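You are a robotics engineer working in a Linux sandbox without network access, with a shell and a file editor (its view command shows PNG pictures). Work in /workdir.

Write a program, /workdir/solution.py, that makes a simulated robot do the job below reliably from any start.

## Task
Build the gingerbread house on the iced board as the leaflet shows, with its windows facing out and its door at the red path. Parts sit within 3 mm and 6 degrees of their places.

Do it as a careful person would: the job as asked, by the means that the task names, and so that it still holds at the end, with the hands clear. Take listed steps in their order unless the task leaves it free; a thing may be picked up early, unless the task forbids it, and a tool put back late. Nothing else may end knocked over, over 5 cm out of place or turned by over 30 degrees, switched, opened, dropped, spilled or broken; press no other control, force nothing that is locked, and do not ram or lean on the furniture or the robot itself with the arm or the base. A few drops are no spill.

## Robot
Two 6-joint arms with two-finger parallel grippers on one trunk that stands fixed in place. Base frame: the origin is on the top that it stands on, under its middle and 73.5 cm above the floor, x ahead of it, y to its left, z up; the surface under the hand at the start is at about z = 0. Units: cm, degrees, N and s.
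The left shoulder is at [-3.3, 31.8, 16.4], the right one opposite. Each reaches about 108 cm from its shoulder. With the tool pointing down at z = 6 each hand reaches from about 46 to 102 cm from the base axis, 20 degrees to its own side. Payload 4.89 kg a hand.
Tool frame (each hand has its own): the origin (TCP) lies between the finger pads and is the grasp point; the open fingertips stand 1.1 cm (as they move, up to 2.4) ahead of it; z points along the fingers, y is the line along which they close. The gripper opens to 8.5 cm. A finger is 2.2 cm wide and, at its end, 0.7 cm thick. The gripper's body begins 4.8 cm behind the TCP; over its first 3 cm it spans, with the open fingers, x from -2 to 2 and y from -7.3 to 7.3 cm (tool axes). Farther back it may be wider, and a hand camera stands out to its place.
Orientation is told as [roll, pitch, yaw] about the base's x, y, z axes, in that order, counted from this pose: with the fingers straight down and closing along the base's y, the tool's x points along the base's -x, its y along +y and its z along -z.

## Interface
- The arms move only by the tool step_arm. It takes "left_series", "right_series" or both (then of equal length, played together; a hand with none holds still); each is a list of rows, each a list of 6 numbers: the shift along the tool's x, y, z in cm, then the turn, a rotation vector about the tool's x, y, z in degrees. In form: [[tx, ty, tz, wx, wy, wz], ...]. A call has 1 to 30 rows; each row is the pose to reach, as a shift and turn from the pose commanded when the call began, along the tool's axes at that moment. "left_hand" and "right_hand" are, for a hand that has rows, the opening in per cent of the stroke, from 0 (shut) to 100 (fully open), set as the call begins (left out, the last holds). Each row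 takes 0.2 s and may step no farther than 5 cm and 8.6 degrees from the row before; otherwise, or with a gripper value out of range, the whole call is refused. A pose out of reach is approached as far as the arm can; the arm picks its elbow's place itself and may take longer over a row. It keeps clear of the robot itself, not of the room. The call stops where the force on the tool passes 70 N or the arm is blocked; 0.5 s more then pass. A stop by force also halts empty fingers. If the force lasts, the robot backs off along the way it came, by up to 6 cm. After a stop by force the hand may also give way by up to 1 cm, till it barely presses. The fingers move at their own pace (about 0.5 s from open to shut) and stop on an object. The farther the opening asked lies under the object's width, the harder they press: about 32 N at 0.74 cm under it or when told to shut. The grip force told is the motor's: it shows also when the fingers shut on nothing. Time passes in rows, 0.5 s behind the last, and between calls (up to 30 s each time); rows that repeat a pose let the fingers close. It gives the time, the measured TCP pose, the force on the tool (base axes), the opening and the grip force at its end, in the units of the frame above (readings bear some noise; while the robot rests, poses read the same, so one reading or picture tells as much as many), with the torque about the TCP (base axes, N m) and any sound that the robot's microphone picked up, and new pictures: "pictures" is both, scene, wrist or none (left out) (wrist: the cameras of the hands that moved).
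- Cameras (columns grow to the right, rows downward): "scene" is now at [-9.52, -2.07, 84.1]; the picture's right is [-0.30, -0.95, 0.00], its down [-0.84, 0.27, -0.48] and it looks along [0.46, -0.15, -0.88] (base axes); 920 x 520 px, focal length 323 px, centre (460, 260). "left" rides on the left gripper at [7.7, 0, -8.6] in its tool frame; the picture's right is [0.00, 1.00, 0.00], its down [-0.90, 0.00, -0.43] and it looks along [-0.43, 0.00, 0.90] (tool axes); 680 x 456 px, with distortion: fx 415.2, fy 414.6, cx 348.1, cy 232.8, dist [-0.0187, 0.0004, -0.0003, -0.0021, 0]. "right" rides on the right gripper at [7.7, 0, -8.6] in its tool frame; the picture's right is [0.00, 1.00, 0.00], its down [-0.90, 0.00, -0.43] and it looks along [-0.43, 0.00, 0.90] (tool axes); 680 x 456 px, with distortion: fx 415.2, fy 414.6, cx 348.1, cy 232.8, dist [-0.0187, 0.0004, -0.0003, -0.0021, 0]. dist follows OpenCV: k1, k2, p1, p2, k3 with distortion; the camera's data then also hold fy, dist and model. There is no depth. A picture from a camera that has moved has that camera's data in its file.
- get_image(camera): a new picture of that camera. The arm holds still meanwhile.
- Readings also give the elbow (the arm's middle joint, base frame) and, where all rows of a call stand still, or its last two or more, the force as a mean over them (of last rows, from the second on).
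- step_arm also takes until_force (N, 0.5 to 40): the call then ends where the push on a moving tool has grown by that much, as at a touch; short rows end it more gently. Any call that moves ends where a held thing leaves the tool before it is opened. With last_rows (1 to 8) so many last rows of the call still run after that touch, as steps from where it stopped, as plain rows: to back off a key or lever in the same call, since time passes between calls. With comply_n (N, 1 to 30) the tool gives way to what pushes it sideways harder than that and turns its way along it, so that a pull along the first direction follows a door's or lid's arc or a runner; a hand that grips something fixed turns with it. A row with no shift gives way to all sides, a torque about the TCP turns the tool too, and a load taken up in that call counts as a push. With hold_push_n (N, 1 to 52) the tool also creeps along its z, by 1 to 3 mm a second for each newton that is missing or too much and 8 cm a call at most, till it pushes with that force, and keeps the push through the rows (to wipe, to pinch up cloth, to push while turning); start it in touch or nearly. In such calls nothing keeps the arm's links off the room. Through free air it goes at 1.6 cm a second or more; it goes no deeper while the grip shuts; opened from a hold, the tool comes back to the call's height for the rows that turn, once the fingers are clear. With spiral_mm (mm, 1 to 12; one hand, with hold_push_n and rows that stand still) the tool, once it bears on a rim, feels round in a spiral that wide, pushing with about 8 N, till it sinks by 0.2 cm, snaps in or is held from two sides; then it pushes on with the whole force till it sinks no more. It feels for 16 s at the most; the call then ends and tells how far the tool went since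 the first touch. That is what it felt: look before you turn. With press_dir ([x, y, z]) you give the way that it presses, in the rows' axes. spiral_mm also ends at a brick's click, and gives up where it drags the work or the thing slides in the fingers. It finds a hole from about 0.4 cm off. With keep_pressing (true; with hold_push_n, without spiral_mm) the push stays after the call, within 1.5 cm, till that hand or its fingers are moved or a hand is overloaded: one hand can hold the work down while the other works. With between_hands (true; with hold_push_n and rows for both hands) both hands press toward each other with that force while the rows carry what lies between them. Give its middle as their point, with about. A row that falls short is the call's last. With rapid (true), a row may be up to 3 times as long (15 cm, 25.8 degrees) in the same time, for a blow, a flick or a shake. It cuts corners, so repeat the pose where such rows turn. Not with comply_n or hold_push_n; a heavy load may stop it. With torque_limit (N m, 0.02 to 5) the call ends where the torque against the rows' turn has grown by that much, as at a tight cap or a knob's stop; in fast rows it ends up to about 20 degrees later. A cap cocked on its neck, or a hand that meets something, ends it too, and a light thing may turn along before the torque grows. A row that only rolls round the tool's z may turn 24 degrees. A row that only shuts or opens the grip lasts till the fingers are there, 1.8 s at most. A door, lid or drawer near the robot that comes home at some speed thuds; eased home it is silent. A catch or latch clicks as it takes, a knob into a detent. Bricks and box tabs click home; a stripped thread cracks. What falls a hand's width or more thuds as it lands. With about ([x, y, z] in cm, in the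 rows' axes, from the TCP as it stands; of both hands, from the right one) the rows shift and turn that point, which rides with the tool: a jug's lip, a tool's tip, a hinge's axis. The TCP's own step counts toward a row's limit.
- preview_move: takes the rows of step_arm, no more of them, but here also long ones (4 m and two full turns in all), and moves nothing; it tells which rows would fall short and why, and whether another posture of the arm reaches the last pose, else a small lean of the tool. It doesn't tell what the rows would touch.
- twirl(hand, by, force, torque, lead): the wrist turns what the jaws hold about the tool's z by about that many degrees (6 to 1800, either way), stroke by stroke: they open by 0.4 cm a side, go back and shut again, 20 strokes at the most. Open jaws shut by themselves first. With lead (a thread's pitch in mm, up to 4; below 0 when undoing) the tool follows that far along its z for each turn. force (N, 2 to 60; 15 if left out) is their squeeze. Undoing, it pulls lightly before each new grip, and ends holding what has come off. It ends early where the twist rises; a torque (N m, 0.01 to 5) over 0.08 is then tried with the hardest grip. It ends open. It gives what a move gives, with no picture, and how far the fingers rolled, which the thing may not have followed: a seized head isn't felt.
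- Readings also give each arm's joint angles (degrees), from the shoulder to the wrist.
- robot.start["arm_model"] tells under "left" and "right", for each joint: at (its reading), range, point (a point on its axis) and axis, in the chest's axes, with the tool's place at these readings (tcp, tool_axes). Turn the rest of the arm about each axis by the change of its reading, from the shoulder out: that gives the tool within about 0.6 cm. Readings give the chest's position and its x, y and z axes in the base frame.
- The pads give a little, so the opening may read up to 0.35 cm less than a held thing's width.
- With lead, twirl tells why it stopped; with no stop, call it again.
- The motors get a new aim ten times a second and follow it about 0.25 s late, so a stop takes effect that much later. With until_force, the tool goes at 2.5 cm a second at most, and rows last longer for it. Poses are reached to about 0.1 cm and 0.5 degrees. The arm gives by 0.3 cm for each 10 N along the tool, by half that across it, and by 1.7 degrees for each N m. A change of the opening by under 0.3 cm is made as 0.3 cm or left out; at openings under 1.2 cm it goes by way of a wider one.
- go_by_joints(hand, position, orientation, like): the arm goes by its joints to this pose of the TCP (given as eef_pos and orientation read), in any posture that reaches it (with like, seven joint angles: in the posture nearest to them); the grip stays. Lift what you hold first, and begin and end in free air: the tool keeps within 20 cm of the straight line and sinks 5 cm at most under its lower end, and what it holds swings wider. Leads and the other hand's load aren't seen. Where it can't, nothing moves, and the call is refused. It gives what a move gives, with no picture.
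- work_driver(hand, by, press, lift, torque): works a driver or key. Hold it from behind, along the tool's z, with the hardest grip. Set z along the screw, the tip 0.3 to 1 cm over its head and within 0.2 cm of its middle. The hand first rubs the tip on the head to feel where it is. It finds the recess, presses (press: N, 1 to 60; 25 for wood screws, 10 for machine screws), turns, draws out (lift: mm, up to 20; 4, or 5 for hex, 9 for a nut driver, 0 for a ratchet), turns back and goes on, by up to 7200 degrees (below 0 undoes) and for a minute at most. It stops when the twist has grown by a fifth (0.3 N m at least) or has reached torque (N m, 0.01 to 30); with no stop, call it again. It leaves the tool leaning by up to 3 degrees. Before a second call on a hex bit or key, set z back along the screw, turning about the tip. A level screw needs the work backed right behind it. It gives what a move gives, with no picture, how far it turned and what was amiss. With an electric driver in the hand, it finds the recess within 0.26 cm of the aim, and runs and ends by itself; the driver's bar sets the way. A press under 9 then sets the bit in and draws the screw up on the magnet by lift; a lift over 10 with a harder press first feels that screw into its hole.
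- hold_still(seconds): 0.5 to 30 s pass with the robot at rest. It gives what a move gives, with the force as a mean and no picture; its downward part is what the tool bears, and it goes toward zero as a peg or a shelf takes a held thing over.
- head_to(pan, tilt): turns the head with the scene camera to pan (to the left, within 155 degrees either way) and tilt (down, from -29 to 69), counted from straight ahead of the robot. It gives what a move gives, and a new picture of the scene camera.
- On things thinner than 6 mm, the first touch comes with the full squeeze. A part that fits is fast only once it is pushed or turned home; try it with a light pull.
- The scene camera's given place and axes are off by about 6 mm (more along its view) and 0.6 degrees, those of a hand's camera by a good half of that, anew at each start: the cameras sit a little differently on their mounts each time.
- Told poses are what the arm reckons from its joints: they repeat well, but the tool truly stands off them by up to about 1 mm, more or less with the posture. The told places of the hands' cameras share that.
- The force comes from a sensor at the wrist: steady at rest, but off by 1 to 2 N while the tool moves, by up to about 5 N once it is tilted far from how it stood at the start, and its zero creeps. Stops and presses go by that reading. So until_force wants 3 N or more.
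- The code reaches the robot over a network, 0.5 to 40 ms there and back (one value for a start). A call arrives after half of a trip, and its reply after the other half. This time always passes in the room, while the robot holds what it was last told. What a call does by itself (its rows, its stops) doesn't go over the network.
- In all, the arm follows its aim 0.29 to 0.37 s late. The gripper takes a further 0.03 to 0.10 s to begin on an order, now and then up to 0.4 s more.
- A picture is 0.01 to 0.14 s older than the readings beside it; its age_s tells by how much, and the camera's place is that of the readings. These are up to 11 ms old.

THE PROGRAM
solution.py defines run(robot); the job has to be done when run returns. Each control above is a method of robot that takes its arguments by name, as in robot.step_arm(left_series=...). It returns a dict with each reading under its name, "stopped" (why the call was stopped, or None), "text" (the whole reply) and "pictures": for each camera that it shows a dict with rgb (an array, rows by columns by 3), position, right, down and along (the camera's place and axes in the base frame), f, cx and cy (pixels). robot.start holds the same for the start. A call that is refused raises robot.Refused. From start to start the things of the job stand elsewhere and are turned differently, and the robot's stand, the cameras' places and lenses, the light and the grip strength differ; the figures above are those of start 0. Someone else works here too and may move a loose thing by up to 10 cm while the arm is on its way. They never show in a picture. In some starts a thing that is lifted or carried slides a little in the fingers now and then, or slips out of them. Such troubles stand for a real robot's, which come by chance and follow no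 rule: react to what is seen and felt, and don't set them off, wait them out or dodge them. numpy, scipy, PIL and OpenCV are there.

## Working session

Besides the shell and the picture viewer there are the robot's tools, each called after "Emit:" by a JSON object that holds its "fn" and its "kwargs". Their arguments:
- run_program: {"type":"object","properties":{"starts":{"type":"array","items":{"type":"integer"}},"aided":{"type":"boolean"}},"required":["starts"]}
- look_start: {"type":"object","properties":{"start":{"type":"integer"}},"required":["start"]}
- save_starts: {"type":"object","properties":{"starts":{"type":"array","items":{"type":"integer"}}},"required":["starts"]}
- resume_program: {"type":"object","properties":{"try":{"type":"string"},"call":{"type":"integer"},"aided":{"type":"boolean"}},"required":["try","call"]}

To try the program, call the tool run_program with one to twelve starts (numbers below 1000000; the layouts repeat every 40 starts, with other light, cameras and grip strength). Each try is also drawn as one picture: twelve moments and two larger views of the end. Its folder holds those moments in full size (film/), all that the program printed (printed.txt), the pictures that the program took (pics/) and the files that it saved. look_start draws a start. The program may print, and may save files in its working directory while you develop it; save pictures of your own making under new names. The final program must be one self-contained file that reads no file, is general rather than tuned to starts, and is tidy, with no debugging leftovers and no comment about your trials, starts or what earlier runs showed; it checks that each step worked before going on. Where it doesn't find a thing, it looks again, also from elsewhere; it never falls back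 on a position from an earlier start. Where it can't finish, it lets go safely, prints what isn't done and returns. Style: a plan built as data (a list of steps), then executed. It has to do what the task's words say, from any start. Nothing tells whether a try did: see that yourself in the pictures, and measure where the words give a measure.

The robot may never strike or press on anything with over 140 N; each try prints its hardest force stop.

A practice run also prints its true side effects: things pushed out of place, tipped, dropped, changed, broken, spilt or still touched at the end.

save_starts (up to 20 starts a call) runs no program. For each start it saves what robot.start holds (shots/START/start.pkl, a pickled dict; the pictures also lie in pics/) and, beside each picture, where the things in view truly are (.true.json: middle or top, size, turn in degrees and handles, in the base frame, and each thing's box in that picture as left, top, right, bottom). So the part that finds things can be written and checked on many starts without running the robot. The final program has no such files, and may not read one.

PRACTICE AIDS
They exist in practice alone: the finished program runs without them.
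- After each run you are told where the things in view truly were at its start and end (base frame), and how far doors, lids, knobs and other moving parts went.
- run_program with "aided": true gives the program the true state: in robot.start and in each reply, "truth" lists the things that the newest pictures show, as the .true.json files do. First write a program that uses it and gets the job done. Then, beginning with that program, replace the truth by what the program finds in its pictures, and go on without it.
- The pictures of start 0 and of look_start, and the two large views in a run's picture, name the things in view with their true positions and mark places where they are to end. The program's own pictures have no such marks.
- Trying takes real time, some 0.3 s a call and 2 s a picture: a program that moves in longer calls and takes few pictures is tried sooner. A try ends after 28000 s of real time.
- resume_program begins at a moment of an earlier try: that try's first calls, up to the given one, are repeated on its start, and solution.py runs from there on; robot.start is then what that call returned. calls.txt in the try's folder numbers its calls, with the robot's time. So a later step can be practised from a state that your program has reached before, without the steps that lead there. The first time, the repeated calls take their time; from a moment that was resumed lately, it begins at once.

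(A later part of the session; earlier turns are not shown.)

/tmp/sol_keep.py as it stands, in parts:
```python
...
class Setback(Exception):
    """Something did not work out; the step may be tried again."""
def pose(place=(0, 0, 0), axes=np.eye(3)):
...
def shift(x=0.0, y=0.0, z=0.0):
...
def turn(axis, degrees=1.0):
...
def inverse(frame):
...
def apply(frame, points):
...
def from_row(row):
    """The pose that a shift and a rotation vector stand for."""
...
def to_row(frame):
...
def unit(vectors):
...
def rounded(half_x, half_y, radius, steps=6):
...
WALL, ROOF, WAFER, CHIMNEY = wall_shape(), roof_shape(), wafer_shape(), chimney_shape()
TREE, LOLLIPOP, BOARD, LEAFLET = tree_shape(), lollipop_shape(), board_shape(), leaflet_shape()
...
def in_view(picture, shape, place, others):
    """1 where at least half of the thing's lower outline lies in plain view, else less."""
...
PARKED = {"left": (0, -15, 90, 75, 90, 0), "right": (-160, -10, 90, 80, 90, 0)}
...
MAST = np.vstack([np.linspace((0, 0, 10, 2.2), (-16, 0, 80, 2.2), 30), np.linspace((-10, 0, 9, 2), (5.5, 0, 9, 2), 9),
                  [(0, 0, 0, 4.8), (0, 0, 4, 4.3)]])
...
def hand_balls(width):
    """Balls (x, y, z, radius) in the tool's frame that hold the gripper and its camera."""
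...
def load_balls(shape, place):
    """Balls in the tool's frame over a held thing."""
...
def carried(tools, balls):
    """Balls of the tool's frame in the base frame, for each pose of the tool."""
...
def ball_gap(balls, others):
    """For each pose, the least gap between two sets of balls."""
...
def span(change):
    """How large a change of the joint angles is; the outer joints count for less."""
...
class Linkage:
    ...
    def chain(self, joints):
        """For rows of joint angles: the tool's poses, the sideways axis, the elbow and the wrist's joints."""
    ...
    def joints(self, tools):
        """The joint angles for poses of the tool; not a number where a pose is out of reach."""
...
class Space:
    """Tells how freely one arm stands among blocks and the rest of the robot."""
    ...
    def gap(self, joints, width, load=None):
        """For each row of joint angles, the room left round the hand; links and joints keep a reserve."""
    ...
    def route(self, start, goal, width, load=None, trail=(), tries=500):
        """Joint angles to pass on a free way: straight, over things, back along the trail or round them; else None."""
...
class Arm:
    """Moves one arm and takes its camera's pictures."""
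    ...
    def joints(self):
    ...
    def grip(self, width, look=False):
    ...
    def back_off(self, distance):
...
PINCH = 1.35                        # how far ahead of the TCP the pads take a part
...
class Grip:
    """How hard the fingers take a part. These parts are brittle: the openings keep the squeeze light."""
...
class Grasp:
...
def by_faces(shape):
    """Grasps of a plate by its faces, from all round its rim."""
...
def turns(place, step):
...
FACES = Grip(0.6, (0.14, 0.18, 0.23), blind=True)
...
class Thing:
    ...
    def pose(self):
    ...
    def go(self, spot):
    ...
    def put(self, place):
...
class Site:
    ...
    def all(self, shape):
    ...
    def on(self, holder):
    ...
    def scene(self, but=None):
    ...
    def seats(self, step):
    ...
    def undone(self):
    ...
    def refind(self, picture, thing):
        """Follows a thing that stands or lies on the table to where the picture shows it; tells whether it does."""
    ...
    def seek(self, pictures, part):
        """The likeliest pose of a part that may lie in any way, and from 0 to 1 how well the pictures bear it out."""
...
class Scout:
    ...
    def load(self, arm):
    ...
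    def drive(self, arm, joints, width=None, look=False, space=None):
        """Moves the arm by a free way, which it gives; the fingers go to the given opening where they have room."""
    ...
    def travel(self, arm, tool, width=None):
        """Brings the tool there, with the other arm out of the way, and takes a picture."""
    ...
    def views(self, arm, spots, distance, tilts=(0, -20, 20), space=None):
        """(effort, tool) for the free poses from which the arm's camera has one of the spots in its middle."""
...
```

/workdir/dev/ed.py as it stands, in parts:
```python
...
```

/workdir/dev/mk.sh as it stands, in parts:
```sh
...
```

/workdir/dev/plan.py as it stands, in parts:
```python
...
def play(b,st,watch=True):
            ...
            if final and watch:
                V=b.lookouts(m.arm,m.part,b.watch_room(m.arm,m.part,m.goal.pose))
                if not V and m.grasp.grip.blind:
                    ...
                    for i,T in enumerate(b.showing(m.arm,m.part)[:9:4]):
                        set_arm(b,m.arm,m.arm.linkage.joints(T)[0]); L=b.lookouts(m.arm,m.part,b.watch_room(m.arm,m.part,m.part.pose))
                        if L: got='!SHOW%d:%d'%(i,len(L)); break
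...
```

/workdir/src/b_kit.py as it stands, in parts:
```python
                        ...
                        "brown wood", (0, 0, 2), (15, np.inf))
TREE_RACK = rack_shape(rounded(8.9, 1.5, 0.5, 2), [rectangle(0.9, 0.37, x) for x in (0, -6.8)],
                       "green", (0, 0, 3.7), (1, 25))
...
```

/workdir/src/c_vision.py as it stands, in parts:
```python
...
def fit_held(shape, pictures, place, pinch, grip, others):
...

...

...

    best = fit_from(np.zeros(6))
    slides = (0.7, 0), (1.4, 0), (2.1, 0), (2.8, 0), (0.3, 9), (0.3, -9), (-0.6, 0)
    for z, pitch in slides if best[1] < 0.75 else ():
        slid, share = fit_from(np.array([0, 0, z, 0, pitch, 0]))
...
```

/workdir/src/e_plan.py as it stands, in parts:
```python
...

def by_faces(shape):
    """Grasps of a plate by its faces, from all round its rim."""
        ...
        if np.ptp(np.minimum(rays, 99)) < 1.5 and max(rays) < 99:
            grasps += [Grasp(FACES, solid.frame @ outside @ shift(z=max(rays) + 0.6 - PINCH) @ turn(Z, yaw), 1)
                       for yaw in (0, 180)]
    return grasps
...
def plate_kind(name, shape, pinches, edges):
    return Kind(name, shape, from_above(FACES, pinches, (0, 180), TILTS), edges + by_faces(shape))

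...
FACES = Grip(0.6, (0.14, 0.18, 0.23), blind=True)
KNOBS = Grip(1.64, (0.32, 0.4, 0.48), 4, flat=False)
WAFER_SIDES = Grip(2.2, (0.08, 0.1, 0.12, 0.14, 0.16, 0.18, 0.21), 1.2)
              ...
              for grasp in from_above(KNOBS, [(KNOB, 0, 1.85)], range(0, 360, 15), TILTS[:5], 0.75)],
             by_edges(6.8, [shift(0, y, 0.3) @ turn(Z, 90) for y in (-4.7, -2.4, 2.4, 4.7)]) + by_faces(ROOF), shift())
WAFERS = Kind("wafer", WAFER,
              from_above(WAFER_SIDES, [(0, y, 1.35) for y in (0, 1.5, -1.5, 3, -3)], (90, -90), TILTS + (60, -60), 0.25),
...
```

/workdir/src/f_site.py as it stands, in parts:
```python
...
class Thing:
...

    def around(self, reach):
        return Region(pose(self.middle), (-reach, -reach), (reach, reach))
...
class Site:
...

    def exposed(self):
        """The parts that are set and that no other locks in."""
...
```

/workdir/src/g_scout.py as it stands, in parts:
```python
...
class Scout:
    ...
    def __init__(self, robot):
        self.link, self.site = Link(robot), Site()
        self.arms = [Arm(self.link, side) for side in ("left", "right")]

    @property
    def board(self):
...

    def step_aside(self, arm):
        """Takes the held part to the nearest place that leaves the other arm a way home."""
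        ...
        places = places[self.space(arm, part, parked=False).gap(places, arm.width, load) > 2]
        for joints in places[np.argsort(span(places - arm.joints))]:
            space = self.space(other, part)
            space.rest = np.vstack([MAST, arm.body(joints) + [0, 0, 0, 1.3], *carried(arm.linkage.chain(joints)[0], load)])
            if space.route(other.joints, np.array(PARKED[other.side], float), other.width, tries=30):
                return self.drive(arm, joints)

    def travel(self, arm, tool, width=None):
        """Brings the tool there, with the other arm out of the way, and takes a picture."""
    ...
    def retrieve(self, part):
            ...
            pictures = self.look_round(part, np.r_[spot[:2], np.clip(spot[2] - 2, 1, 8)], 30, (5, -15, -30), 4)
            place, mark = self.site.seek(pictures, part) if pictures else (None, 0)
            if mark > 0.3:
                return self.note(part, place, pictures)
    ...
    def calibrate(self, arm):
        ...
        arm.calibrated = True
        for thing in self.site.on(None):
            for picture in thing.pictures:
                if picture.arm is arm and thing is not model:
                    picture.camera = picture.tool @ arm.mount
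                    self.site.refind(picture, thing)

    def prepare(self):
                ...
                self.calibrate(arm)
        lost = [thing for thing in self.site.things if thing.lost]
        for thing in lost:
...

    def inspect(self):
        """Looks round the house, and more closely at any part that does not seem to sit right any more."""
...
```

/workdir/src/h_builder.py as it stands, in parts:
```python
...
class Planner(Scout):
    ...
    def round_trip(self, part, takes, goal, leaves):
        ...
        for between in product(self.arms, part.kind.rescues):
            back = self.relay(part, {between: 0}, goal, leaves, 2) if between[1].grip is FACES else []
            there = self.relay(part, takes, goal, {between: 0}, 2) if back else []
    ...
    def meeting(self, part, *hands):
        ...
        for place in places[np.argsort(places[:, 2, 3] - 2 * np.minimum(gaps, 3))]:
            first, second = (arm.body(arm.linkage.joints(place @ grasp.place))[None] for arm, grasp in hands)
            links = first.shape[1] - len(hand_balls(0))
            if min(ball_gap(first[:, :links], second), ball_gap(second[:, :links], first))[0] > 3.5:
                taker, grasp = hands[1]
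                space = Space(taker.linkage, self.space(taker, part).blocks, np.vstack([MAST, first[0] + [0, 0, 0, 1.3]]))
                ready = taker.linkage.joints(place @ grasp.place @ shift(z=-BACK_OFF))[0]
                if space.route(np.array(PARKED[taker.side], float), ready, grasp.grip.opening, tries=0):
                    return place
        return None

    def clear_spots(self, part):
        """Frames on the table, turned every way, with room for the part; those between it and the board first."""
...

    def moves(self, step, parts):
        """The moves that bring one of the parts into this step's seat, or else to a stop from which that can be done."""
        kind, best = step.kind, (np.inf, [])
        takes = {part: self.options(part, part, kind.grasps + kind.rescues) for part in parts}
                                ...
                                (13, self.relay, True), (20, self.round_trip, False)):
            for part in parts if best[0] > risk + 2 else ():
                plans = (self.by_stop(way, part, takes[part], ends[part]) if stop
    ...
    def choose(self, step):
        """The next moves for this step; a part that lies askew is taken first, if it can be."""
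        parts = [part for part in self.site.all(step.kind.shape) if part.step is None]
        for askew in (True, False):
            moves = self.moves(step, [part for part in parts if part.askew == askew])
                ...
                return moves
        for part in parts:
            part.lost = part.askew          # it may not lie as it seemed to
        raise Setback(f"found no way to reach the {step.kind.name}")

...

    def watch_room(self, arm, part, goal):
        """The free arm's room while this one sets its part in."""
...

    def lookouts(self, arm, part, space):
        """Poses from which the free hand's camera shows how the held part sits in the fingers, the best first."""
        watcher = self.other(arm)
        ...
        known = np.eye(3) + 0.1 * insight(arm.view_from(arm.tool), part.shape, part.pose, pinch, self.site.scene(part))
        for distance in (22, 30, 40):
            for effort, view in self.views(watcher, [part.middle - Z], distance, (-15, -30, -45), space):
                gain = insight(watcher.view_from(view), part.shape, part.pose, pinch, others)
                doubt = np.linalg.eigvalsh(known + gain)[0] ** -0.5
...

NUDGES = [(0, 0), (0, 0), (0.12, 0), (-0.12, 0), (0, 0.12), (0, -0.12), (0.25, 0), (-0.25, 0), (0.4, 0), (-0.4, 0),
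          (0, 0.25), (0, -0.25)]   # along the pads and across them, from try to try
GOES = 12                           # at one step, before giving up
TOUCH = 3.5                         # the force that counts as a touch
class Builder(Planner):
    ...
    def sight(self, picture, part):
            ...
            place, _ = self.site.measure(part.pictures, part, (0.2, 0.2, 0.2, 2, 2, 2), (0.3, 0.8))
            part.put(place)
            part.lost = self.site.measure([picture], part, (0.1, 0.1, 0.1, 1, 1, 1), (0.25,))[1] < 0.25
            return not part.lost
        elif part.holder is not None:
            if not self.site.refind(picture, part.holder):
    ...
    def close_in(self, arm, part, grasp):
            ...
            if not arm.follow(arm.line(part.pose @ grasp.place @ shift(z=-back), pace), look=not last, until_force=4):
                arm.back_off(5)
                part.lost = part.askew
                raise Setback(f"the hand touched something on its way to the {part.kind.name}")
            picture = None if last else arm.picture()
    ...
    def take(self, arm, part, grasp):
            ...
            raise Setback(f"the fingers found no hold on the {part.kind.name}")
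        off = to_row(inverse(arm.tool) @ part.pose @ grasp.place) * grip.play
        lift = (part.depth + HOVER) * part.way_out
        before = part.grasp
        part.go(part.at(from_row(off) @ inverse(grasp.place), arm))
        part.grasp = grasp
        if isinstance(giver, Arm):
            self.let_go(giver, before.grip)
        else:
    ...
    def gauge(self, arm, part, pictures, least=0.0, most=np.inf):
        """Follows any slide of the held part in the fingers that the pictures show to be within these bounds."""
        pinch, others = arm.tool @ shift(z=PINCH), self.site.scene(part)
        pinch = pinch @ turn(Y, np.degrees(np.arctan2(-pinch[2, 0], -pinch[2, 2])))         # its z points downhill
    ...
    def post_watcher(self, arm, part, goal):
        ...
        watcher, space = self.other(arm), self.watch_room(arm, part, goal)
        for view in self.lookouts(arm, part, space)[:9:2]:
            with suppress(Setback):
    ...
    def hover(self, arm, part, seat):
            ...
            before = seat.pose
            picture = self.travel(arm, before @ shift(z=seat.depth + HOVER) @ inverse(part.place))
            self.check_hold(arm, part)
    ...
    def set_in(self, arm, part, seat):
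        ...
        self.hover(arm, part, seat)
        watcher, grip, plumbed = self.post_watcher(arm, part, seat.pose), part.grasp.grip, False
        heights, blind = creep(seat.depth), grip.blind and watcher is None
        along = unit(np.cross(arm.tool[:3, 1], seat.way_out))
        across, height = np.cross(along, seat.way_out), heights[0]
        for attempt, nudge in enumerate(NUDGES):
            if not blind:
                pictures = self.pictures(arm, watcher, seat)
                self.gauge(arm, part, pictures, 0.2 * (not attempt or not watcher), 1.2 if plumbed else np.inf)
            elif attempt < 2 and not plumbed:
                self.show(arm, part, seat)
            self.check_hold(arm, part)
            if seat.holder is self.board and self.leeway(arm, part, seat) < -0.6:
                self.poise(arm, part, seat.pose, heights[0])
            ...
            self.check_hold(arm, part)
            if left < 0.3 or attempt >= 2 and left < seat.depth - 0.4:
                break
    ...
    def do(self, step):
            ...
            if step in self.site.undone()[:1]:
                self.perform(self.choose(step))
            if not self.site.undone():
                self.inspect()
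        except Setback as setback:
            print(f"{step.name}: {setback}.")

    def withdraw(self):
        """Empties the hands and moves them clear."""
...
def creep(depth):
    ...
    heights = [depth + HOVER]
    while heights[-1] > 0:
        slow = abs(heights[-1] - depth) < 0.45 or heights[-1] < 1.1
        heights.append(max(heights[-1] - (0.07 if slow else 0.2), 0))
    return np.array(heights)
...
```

```bash
cd /workdir; cp -r src /tmp/src_before_AG; cat > /tmp/e1.py <<'EOF'
exec(open('/workdir/dev/ed.py').read())
# A
sub(K,"rounded(8.9, 1.5, 0.5, 2)","rounded(9, 1.5, 0.5, 2)")
# B
sub(P,"KNOBS = Grip(1.64, (0.32, 0.4, 0.48), 4, flat=False)","ROOF_FACES = Grip(0.6, (0, 0.04, 0.07, 0.1), 1.5, blind=True)\nKNOBS = Grip(1.64, (0.22, 0.32, 0.4, 0.48), 4.5, flat=False)")
sub(P,"def by_faces(shape):","def by_faces(shape, grip, cost):")
sub(P,"""            grasps += [Grasp(FACES, solid.frame @ outside @ shift(z=max(rays) + 0.6 - PINCH) @ turn(Z, yaw), 1)
""","""            grasps += [Grasp(grip, solid.frame @ outside @ shift(z=max(rays) + 0.6 - PINCH) @ turn(Z, yaw), cost)
""")
sub(P,"edges + by_faces(shape))","edges + by_faces(shape, FACES, 1))")
sub(P,""" for y in (-4.7, -2.4, 2.4, 4.7)]) + by_faces(ROOF), shift())""",""" for y in (-4.7, -2.4, 2.4, 4.7)])
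             + by_faces(ROOF, ROOF_FACES, 5), shift())""")
sub(H,"if between[1].grip is FACES else []","if between[1].grip in (FACES, ROOF_FACES) else []")
# C
sub(H,"""NUDGES = [(0, 0), (0, 0), (0.12, 0), (-0.12, 0), (0, 0.12), (0, -0.12), (0.25, 0), (-0.25, 0), (0.4, 0), (-0.4, 0),
          (0, 0.25), (0, -0.25)]   # along the pads and across them, from try to try
""","""# Along the pads and across them, from try to try.
NUDGES = [(0, 0), (0, 0), (0.12, 0), (-0.12, 0), (0, 0.12), (0, -0.12), (0.25, 0), (-0.25, 0),
          *product((0.13, -0.13), repeat=2), (0.4, 0), (-0.4, 0), (0, 0.25), (0, -0.25)]
""")
sub(H,"if left < 0.3 or attempt >= 2 and left < seat.depth - 0.4:","if left < (0.45 if attempt else 0.3) or attempt >= 2 and left < seat.depth - 0.4:")
sub(H,"""    while heights[-1] > 0:
""","""    while heights[-1] > -0.15:
""")
sub(H,"heights.append(max(heights[-1] - (0.07 if slow else 0.2), 0))","heights.append(max(heights[-1] - (0.07 if slow else 0.2), -0.15))")
# D
sub(V,"""    slides = (0.7, 0), (1.4, 0), (2.1, 0), (2.8, 0), (0.3, 9), (0.3, -9), (-0.6, 0)
""","""    farthest = max(2.9, -apply(rest, corners(shape))[:, 2].min())
    slides = [(z, 0) for z in np.arange(0.7, farthest, 0.7)] + [(0.3, 9), (0.3, -9), (-0.6, 0)]
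""")
sub(H,'''        """Follows any slide of the held part in the fingers that the pictures show to be within these bounds."""
''','''        """Follows any slide of the held part, within these bounds, that the pictures show; False if they miss it."""
''')
sub(H,"""            part.put(place)

    def post_watcher""","""            part.put(place)
        return share > 0.3

    def post_watcher""")
sub(H,"""    def lookouts(self, arm, part, space):
""","""    def lookouts(self, arm, part, goal, space):
""")
sub(H,"""        for distance in (22, 30, 40):
            for effort, view in self.views(watcher, [part.middle - Z], distance, (-15, -30, -45), space):
""","""        spot = part.middle + min(-1, (goal - part.pose)[2, 3] / 4) * Z
        for distance in (22, 30, 40):
            for effort, view in self.views(watcher, [spot], distance, (-15, -30, -45), space):
""")
sub(H,"self.lookouts(arm, part, space)[:9:2]","self.lookouts(arm, part, goal, space)[:9:2]")
sub(H,"""    def watch_room(self""",'''    def waiting(self, arm, part, seat):
        """The tool's pose over the seat: if it can be, so high that no slide in the fingers makes the part touch."""
        tool = seat.pose @ inverse(part.place)
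        slide = apply(seat.pose, corners(part.shape))[:, 2].max() - apply(tool, PINCH * Z)[2]
        high, low = (pose((seat.depth + height) * seat.way_out) @ tool for height in (max(HOVER, slide + 1), HOVER))
        return high if self.space(arm, part).gap(arm.linkage.joints(high), arm.width)[0] > 1 else low

    def watch_room(self''')
sub(H,"self.travel(arm, before @ shift(z=seat.depth + HOVER) @ inverse(part.place))","self.travel(arm, self.waiting(arm, part, seat))")
between(H,"        watcher, grip, plumbed = self.post_watcher","            if seat.holder is self.board and self.leeway",
"""        watcher, grip, plumbed = self.post_watcher(arm, part, seat.pose), part.grasp.grip, False
        along, heights = unit(np.cross(arm.tool[:3, 1], seat.way_out)), creep(seat.depth)
        across, height = np.cross(along, seat.way_out), heights[0]
        for attempt, nudge in enumerate(NUDGES):
            blind, bounds = grip.blind and watcher is None, (0.2 * (not attempt or not watcher), 1.2 if plumbed else 99)
            seen = not blind and self.gauge(arm, part, self.pictures(arm, watcher, seat), *bounds)
            self.check_hold(arm, part)
            if not seen and not plumbed and attempt < 1 + blind:
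                self.show(arm, part, seat)
                watcher = watcher and self.post_watcher(arm, part, seat.pose)
""")
# E
sub(H,'''    def moves(self, step, parts):
        """The moves that bring one of the parts into this step's seat, or else to a stop from which that can be done."""
''','''    def moves(self, step, parts, now=True):
        """The moves that bring one of the parts into the step's seat now, or else to a stop on the way there."""
''')
sub(H,"for part in parts if best[0] > risk + 2 else ():","for part in parts if best[0] > risk + 2 and (now or stop) else ():")
between(H,'        """The next moves for this step; a part that lies askew is taken first',"        for askew in (True, False):",
'''        """The next moves for this step. Whatever has fallen in its way goes first, then a part that lies askew."""
        parts = [part for part in self.site.all(step.kind.shape) if part.step is None]
        needed = self.site.seats(step)[:1] + [part for part in parts if part.askew]
        for other in self.site.things:
            if other.askew and other not in parts and any(map(other.touches, needed)):
                later = next(later for later in self.site.undone() if later.kind is other.kind)
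                moves = self.moves(later, [other], now=False)
                if moves:
                    return moves
        for part in parts:
            if part.shape is LOLLIPOP and part.depth:       # it leans in its hole, and looks alike all round
                part.place = min(turns(part.place, 15), key=lambda place: min(
                    self.options(part, replace(part, place=place), step.kind.grasps).values(), default=np.inf))
''')
sub(H,"""        for part in parts:
            part.lost = part.askew          # it may not lie as it seemed to
        raise Setback(f"found no way""","""        raise Setback(f"found no way""")
sub(S,"""    def around(self, reach):""",'''    def touches(self, other):
        points = apply(self.pose, surface(self.shape))
        return any(block_distance(apply(inverse(other.pose @ frame), points), low, high).min() < 0.7
                   for low, high, frame in other.shape.blocks)

    def around(self, reach):''')
sub(S,"""    def exposed(self):""",'''    def unsettle(self):
        """Parts that lie askew may have shifted, or may not lie as they seemed to."""
        for part in self.things:
            part.lost |= part.askew

    def exposed(self):''')
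sub(H,"""        off = to_row(inverse(arm.tool) @ part.pose @ grasp.place) * grip.play
        lift = (part.depth + HOVER) * part.way_out
        before = part.grasp
        part.go(part.at(from_row(off) @ inverse(grasp.place), arm))
        part.grasp = grasp
""","""        off = to_row(inverse(arm.tool) @ part.pose @ grasp.place) * grip.play
        lift, before, fallen = (part.depth + HOVER) * part.way_out, part.grasp, part.askew
        part.go(part.at(from_row(off) @ inverse(grasp.place), arm))
        part.grasp = grasp
        if fallen:
            self.site.unsettle()
""")
sub(H,"""                arm.back_off(5)
                part.lost = part.askew
""","""                arm.back_off(5)
""")
sub(H,"""            print(f"{step.name}: {setback}.")
""","""            print(f"{step.name}: {setback}.")
            self.site.unsettle()
""")
# G
between(H,"            first, second = (arm.body(arm.linkage.joints(place @ grasp.place))[None]","        return None\n\n    def clear_spots",
'''            first, second = (arm.body(arm.linkage.joints(place @ grasp.place))[None] for arm, grasp in hands)
            links = first.shape[1] - len(hand_balls(0))
            if min(ball_gap(first[:, :links], second), ball_gap(second[:, :links], first))[0] > 3.5 and all(
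                    self.way_home(arm, arm.linkage.joints(place @ grasp.place @ shift(z=-BACK_OFF))[0], body[0], part)
                    for (arm, grasp), body in zip(hands[::-1], (first, second))):
                return place
''')
sub(G,"""    def step_aside(self, arm):""",'''    def way_home(self, arm, joints, body, but, tries=0):
        """Whether the arm, standing so, can be parked past these balls of the other arm."""
        space = Space(arm.linkage, self.space(arm, but).blocks, np.vstack([MAST, body + [0, 0, 0, 1.3]]))
        return space.route(joints, np.array(PARKED[arm.side], float), arm.width, tries=tries) is not None

    def step_aside(self, arm):''')
between(G,"        for joints in places[np.argsort(span(places - arm.joints))]:","    def travel(",
'''        for joints in places[np.argsort(span(places - arm.joints))]:
            body = np.vstack([arm.body(joints), *carried(arm.linkage.chain(joints)[0], load)])
            if self.way_home(other, other.joints, body, part, 30):
                return self.drive(arm, joints)
        self.drive(arm, np.array(PARKED[arm.side], float))

''')
EOF
python /tmp/e1.py; sed -n '/^def surface/,/^class Clearance/p' src/c_vision.py; sed -n '/^def in_view/,/^def path_shown/p' src/c_vision.py; sed -i 's/b.lookouts(m.arm,m.part,b.watch_room(m.arm,m.part,m.goal.pose))/b.lookouts(m.arm,m.part,m.goal.pose,b.watch_room(m.arm,m.part,m.goal.pose))/; s/b.lookouts(m.arm,m.part,b.watch_room(m.arm,m.part,m.part.pose))/b.lookouts(m.arm,m.part,m.part.pose,b.watch_room(m.arm,m.part,m.part.pose))/' dev/plan.py; dev/mk.sh dev/tail.py; grep -n "SETBACK\|choose\|NOTED" runs/039_start37/trace.txt | cut -c1-210 | head -40
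```

```text
def surface(shape, count=220):
    """Points over the shape, their colours, and their outward directions, each as long as its area."""
    low, high = corners(shape).min(0), corners(shape).max(0)
    size, found = high - low, []
    cells = np.ceil(size / np.sqrt(2 * size @ np.roll(size, 1) / count))
    for axis, sign in product(range(3), (1, -1)):
        counts, outward = np.where(np.arange(3) == axis, 1, cells), sign * np.eye(3)[axis]
        eye = (low + high) / 2 + 500 * outward
        rays = unit(low + size * list(product(*((np.arange(n) + 0.5) / n for n in counts))) - eye)
        depth, colour, owner = cast_rays(eye, rays, [(shape.solids, np.eye(4))])
        area = np.prod(size / counts) / size[axis]
        found += [(eye + ray * way, tone, area * outward)
                  for ray, way, tone in zip(rays[owner == 0], depth[owner == 0], colour[owner == 0])]
    return map(np.array, zip(*found))


def block_distance(points, low, high):
    """How far points lie outside a box; below 0 inside it."""
    out = np.maximum(low - points, points - high)
    return np.sqrt((np.maximum(out, 0) ** 2).sum(-1)) + np.minimum(out.max(-1), 0)


class Clearance:
def in_view(picture, shape, place, others):
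    """1 where at least half of the thing's lower outline lies in plain view, else less."""
    points = apply(place, corners(shape))
    points = points[points[:, 2] < 8]
    pixels = picture.pixels(points)
    clear = picture.cast(pixels, list(others))[0] > np.linalg.norm(points - picture.camera[:3, 3], axis=1) - 1
    return min(1.0, 2 * np.mean(picture.holds(pixels) & clear))


def path_shown(pictures, place):
2443 solution.py
35:  [29 121s] choose left wall -> (Move(0.59 right wall <23.44,11.56,0.38 h-90.1 t0.2> grasp0.6<0.00,0.00,6.25 h-0.0 t0.0> to wall<34.77,-7.83,1.40 h176.3 t0.1>)) cpu1.1
80:    [47 170s] NOTED wall <34.77,-7.87,1.44 h176.4 t0.2> left wall (array([ 0.02, -0.02, -0.04]), 176.0, 0)
83:  [47 170s] choose right wall -> (Move(2.68 right wall <29.50,11.60,0.46 h-89.9 t0.3> grasp0.6<2.35,-0.00,6.20 h-0.0 t15.0> to wall<34.31,-15.06,1.43 h-3.6 t0.2>)) 
129:    [67 224s] NOTED wall <34.31,-15.03,1.38 h-3.7 t0.1> right wall (array([0.09, 0.13, 0.02]), -4.0, 0)
132:  [67 224s] choose window gable -> (Move(1.48 right gable <41.48,11.47,0.45 h-90.0 t0.3> grasp0.6<0.00,0.00,8.55 h-0.0 t0.0> to gable<38.53,-11.69,1.38 h86.3 t0.1>)) 
204:    [106 315s] NOTED gable <42.32,-11.81,2.10 h86.9 t18.5> askew True depth 0.0 (array([0.03, 0.04, 0.07]), 87.0, 19)
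219:      [121 379s] NOTED wall <34.80,-7.67,1.39 h176.5 t16.6> askew True depth 0.0 (array([-0.04,  0.02,  0.04]), 176.0, 17)
228:  [121 379s] choose left wall -> (Move(0.61 right wall <34.80,-7.67,1.39 h176.5 t16.6> grasp0.6<0.00,0.00,6.85 h180.0 t0.0> to wall<34.75,-7.77,1.40 h176.4 t0.1>)) 
284:    [146 441s] SETBACK in set_in the wall does not go in
324:      [166 493s] NOTED wall <23.49,11.38,0.44 h-89.7 t0.1> askew False depth 1.2 (array([ 0.01,  0.12, -0.04]), -89.0, 0)
325:  [166 493s] choose left wall -> (Move(0.86 right wall <23.49,11.38,0.44 h-89.7 t0.1> grasp0.6<0.00,0.00,6.25 h-0.0 t0.0> to wall<34.78,-7.79,1.35 h176.4 t0.3>)) 
379:    [193 559s] SETBACK in set_in the wall has turned too far in the fingers
410:    [219 653s] NOTED wall <23.47,11.42,0.39 h-89.3 t0.4> askew False depth 1.2 (array([ 0.01, -0.02,  0.01]), -90.0, 0)
425:      [234 714s] NOTED wall <34.28,-14.88,1.44 h-3.1 t16.3> askew True depth 0.0 (array([-0.02,  0.02, -0.02]), -4.0, 17)
426:  [234 714s] choose left wall -> (Move(0.94 left wall <34.28,-14.88,1.44 h-3.1 t16.3> grasp0.6<0.00,0.00,6.25 h-0.0 t0.0> to wall<34.77,-7.80,1.39 h176.2 t0.1>)) 
493:    [267 798s] SETBACK in set_in the wall does not go in
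508:    [281 852s] NOTED wall <12.73,15.08,-0.08 h176.4 t0.2> askew True depth 0.0 (array([-0.02,  0.  ,  0.08]), 176.0, 0)
510:  [281 852s] choose left wall -> (Move(0.59 left wall <12.73,15.08,-0.08 h176.4 t0.2> grasp0.6<0.00,0.00,6.25 h180.0 t0.0> to wall<34.79,-7.78,1.40 h176.2 t0.1>)) 
576:    [314 931s] SETBACK in set_in the wall does not go in
613:      [334 983s] SETBACK in set_in the wall does not go in
627:    [347 1027s] NOTED wall <12.72,15.19,-0.11 h176.3 t0.1> askew True depth 0.0 (array([-0.03,  0.01,  0.11]), 176.0, 0)
629:  [347 1027s] choose left wall -> (Move(0.73 left wall <12.72,15.19,-0.11 h176.3 t0.1> grasp0.6<0.00,0.00,6.85 h-0.0 t0.0> to wall<34.83,-7.83,1.38 h176.3 t0.3>)) 
651:  [355 1054s] SETBACK in take the wall slipped out of the fingers
657:    [365 1086s] NOTED wall <12.62,15.54,0.11 h-5.8 t88.3> askew True depth 0.0 (array([-0.01, -0.06,  0.1 ]), 174.0, 90)
659:  [365 1086s] choose left wall -> (Move(6.61 left wall <12.62,15.54,0.11 h-5.8 t88.3> grasp6.0<-2.02,2.01,3.00 h-8.0 t90.0> to wall<22.12,-9.59,6.22 h18.1 t53.7>) Move(0.00 right wall <12.62,15.54,0.11 h-5.
835:    [464 1280s] SETBACK in set_in the wall does not go in
864:      [478 1323s] NOTED wall <29.46,11.37,0.41 h-89.9 t0.2> askew False depth 1.2 (array([ 0.03,  0.13, -0.01]), 90.0, 0)
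865:  [478 1323s] choose left wall -> (Move(1.41 right wall <23.46,11.36,0.42 h-89.9 t0.2> grasp0.6<0.00,0.00,6.85 h-0.0 t0.0> to wall<34.73,-7.86,1.41 h176.4 t0.2>)) 
929:    [511 1404s] SETBACK in set_in the wall has turned too far in the fingers
964:    [534 1501s] NOTED wall <23.64,11.45,0.26 h-90.0 t1.2> askew False depth 1.2 (array([-0.08,  0.05,  0.14]), -90.0, 0)
966:  [534 1501s] choose left wall -> (Move(1.04 left wall <23.47,11.51,0.38 h-89.8 t0.4> grasp0.6<0.00,0.00,6.85 h180.0 t0.0> to wall<34.77,-7.84,1.44 h176.4 t0.2>)) 
1031:    [566 1580s] SETBACK in set_in the wall has turned too far in the fingers
1061:      [581 1627s] NOTED wall <23.53,11.48,0.33 h-90.0 t0.5> askew False depth 1.2 (array([-0.  , -0.07,  0.07]), -90.0, 0)
1062:  [581 1627s] choose left wall -> (Move(1.64 right wall <23.53,11.48,0.33 h-90.0 t0.5> grasp0.6<2.00,0.00,6.25 h-0.0 t0.0> to wall<34.82,-7.83,1.39 h176.2 t0.2>)) cpu1.0
1139:    [621 1717s] SETBACK in set_in the wall has turned too far in the fingers
1167:      [633 1751s] NOTED wall <23.45,11.50,0.37 h-89.8 t0.4> askew False depth 1.2 (array([0.07, 0.1 , 0.03]), -90.0, 0)
1168:  [633 1751s] choose left wall -> (Move(1.81 right wall <23.45,11.50,0.37 h-89.8 t0.4> grasp0.6<0.35,-0.00,6.20 h-0.0 t15.0> to wall<34.76,-7.84,1.44 h176.4 t0.2>)) 
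1190:  [643 1775s] SETBACK in take the wall slipped out of the fingers
1196:    [651 1802s] NOTED wall <23.44,11.64,0.33 h-89.4 t0.3> askew False depth 1.2 (array([0.05, 0.05, 0.07]), -90.0, 0)
1198:  [651 1802s] choose left wall -> (Move(1.90 right wall <23.47,11.46,0.37 h-90.0 t0.3> grasp0.6<0.00,0.00,6.25 h180.0 t0.0> to wall<34.76,-7.84,1.44 h176.4 t0.2>)) 
```

```bash
cd /workdir; cat > /tmp/e2.py <<'EOF'
exec(open('/workdir/dev/ed.py').read())
sub(S,"apply(self.pose, surface(self.shape))","apply(self.pose, next(surface(self.shape)))")
between(S,"    def unsettle(self):","    def exposed(self):","")
sub(H,"""        lift, before, fallen = (part.depth + HOVER) * part.way_out, part.grasp, part.askew
""","""        lift, before = (part.depth + HOVER) * part.way_out, part.grasp
""")
sub(H,"""        if fallen:
            self.site.unsettle()
""","")
sub(H,"""            self.site.unsettle()
""","")
sub(H,"""                self.perform(self.choose(step))
""","""                self.shaken = True          # and so it stays, if anything goes wrong
                moves = self.choose(step)
                fallen = moves[0].part.askew
                self.perform(moves)
                self.shaken = fallen
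""")
sub(G,"""        self.arms = [Arm(self.link, side) for side in ("left", "right")]
""","""        self.arms = [Arm(self.link, side) for side in ("left", "right")]
        self.shaken = False                 # parts that stand or lean freely may have shifted
""")
between(G,"        lost = [thing for thing in self.site.things if thing.lost]","    def inspect(self):",
"""        shaken, self.shaken = self.shaken, False
        for thing in self.site.things:
            thing.lost |= shaken and thing.askew
        lost = [thing for thing in self.site.things if thing.lost]
        for thing in lost:
            (self.retrieve if thing.kind else self.relocate)(thing)
        if shaken or any(thing.step is None for thing in lost):     # what has fallen may have struck others
            self.inspect()

""")
sub(G,"""            place, mark = self.site.seek(pictures, part) if pictures else (None, 0)
""","""            for thing in self.site.on(None):
                if thing.kind and not (thing.lost or thing.askew) and np.linalg.norm(thing.middle - spot) < 14:
                    any(self.site.refind(picture, thing) for picture in pictures
                        if in_view(picture, thing.shape, thing.pose, self.site.scene(thing)) == 1)
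            place, mark = self.site.seek(pictures, part) if pictures else (None, 0)
""")
EOF
python /tmp/e2.py; dev/mk.sh dev/tail.py; (timeout 500 python dev/plan.py 0 7 31 38 > /tmp/p1.txt 2>&1 &) ; timeout 500 python dev/plan.py 35 37 29 24; sleep 5; cat /tmp/p1.txt
```

```text
2447 solution.py
35 12s l0.6/0 l2.4/15 l1.1/0 l0.3/0 l0.6/0 l1.0/0 l2.2/0 l1.4/0 l0.6/0 r1.1/0 -
37 12s l0.7/0 l2.4/15 l1.2/0 l0.3/0 l0.7/0 l1.0/0 l2.1/0 - l0.5/0 l0.8/0 r3.6/15
29 11s l0.7/0 r3.6/15 r1.0/0 r0.4/0 r1.3/0 r3.6/30 - l2.9/15 r1.1/0 r0.4/0 STAGEr0.3/5 r1.0/50
24 7s l0.7/0 r3.6/15 r1.0/0 r0.4/0 r1.0/0 - l3.5/0 r1.9/0 r0.3/0 r0.4/0!SHOW0:19 -
0 17s l0.6/0 l2.4/15 l1.2/0 l0.3/0 l0.9/0 r3.1/15 r1.9/0 r1.2/0 r0.3/0 r0.4/0 STAGEr2.1/10 r1.0/50
7 8s l0.8/0 r3.5/15 r1.0/0 r0.4/0 r1.2/0 r2.1/15 l5.7/30 l2.8/15 r1.1/0 r0.3/0!SHOW0:17 -
31 10s r2.1/15 r3.9/15 r1.0/0 r0.4/0 r1.3/0 r2.2/15 STAGEr7.4/60 r2.0/0 r1.3/0 r0.3/0 r0.3/0!SHOW0:13 r1.1/50!SHOW0:1
38 12s l0.7/0 l2.4/15 l1.1/0 l0.3/0 l0.9/0 r1.5/0 r2.1/0 l3.4/15 l0.5/0 l0.8/0 r1.7/50
```

```bash
cd /workdir; cat > /tmp/t38.py <<'EOF'
exec(open('/workdir/dev/lib.py').read())
R=Run('039_start38'); b=restore(R,150)
for a in b.arms: print(a.side,a.joints,a.width,b.load(a) is not None)
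arm=[a for a in b.arms if b.load(a)][0]; o=b.other(arm); part=b.load(arm); load=load_balls(part.shape,part.place)
t=time.process_time()
body=np.vstack([arm.body(arm.joints),*carried(arm.tool[None],load)])
print('other way home',b.way_home(o,o.joints,body,part,0),b.way_home(o,o.joints,body,part,30),time.process_time()-t)
w=b.space(arm,part,parked=False).route(arm.joints,np.array(PARKED[arm.side],float),arm.width,load); print(None if w is None else np.array(w))
EOF
python /tmp/t38.py; (timeout 550 python dev/flat.py wall 5 0 7 > /tmp/p1.txt 2>&1 &) ; timeout 550 python dev/flat.py window 5 3 9; sleep 20; cat /tmp/p1.txt
```

```text
left [59.712 44.642 64.875 64.233 90.217 61.316] 1.53 True
right [ 71.585   8.083 117.846  92.396 121.814  51.499] 2.01 False
other way home False False 0.252754927
[[ 59.712  44.642  64.875  64.233  90.217  61.316]
 [ 54.45   37.678  58.512  66.923  91.192  78.776]
 [ 12.333  -9.798  88.619  68.129  80.891  -6.345]
 [  0.    -15.     90.     75.     90.      0.   ]]
3 BS7 BS7 BS7 BS7 BR11 27s
9 R5 BX0 BR6 BR13 BR7 36s
0 BR6 R4 BR6 BR6 BR6 18s
7 BR6 BR6 BR6 BR6 BR6 14s
```

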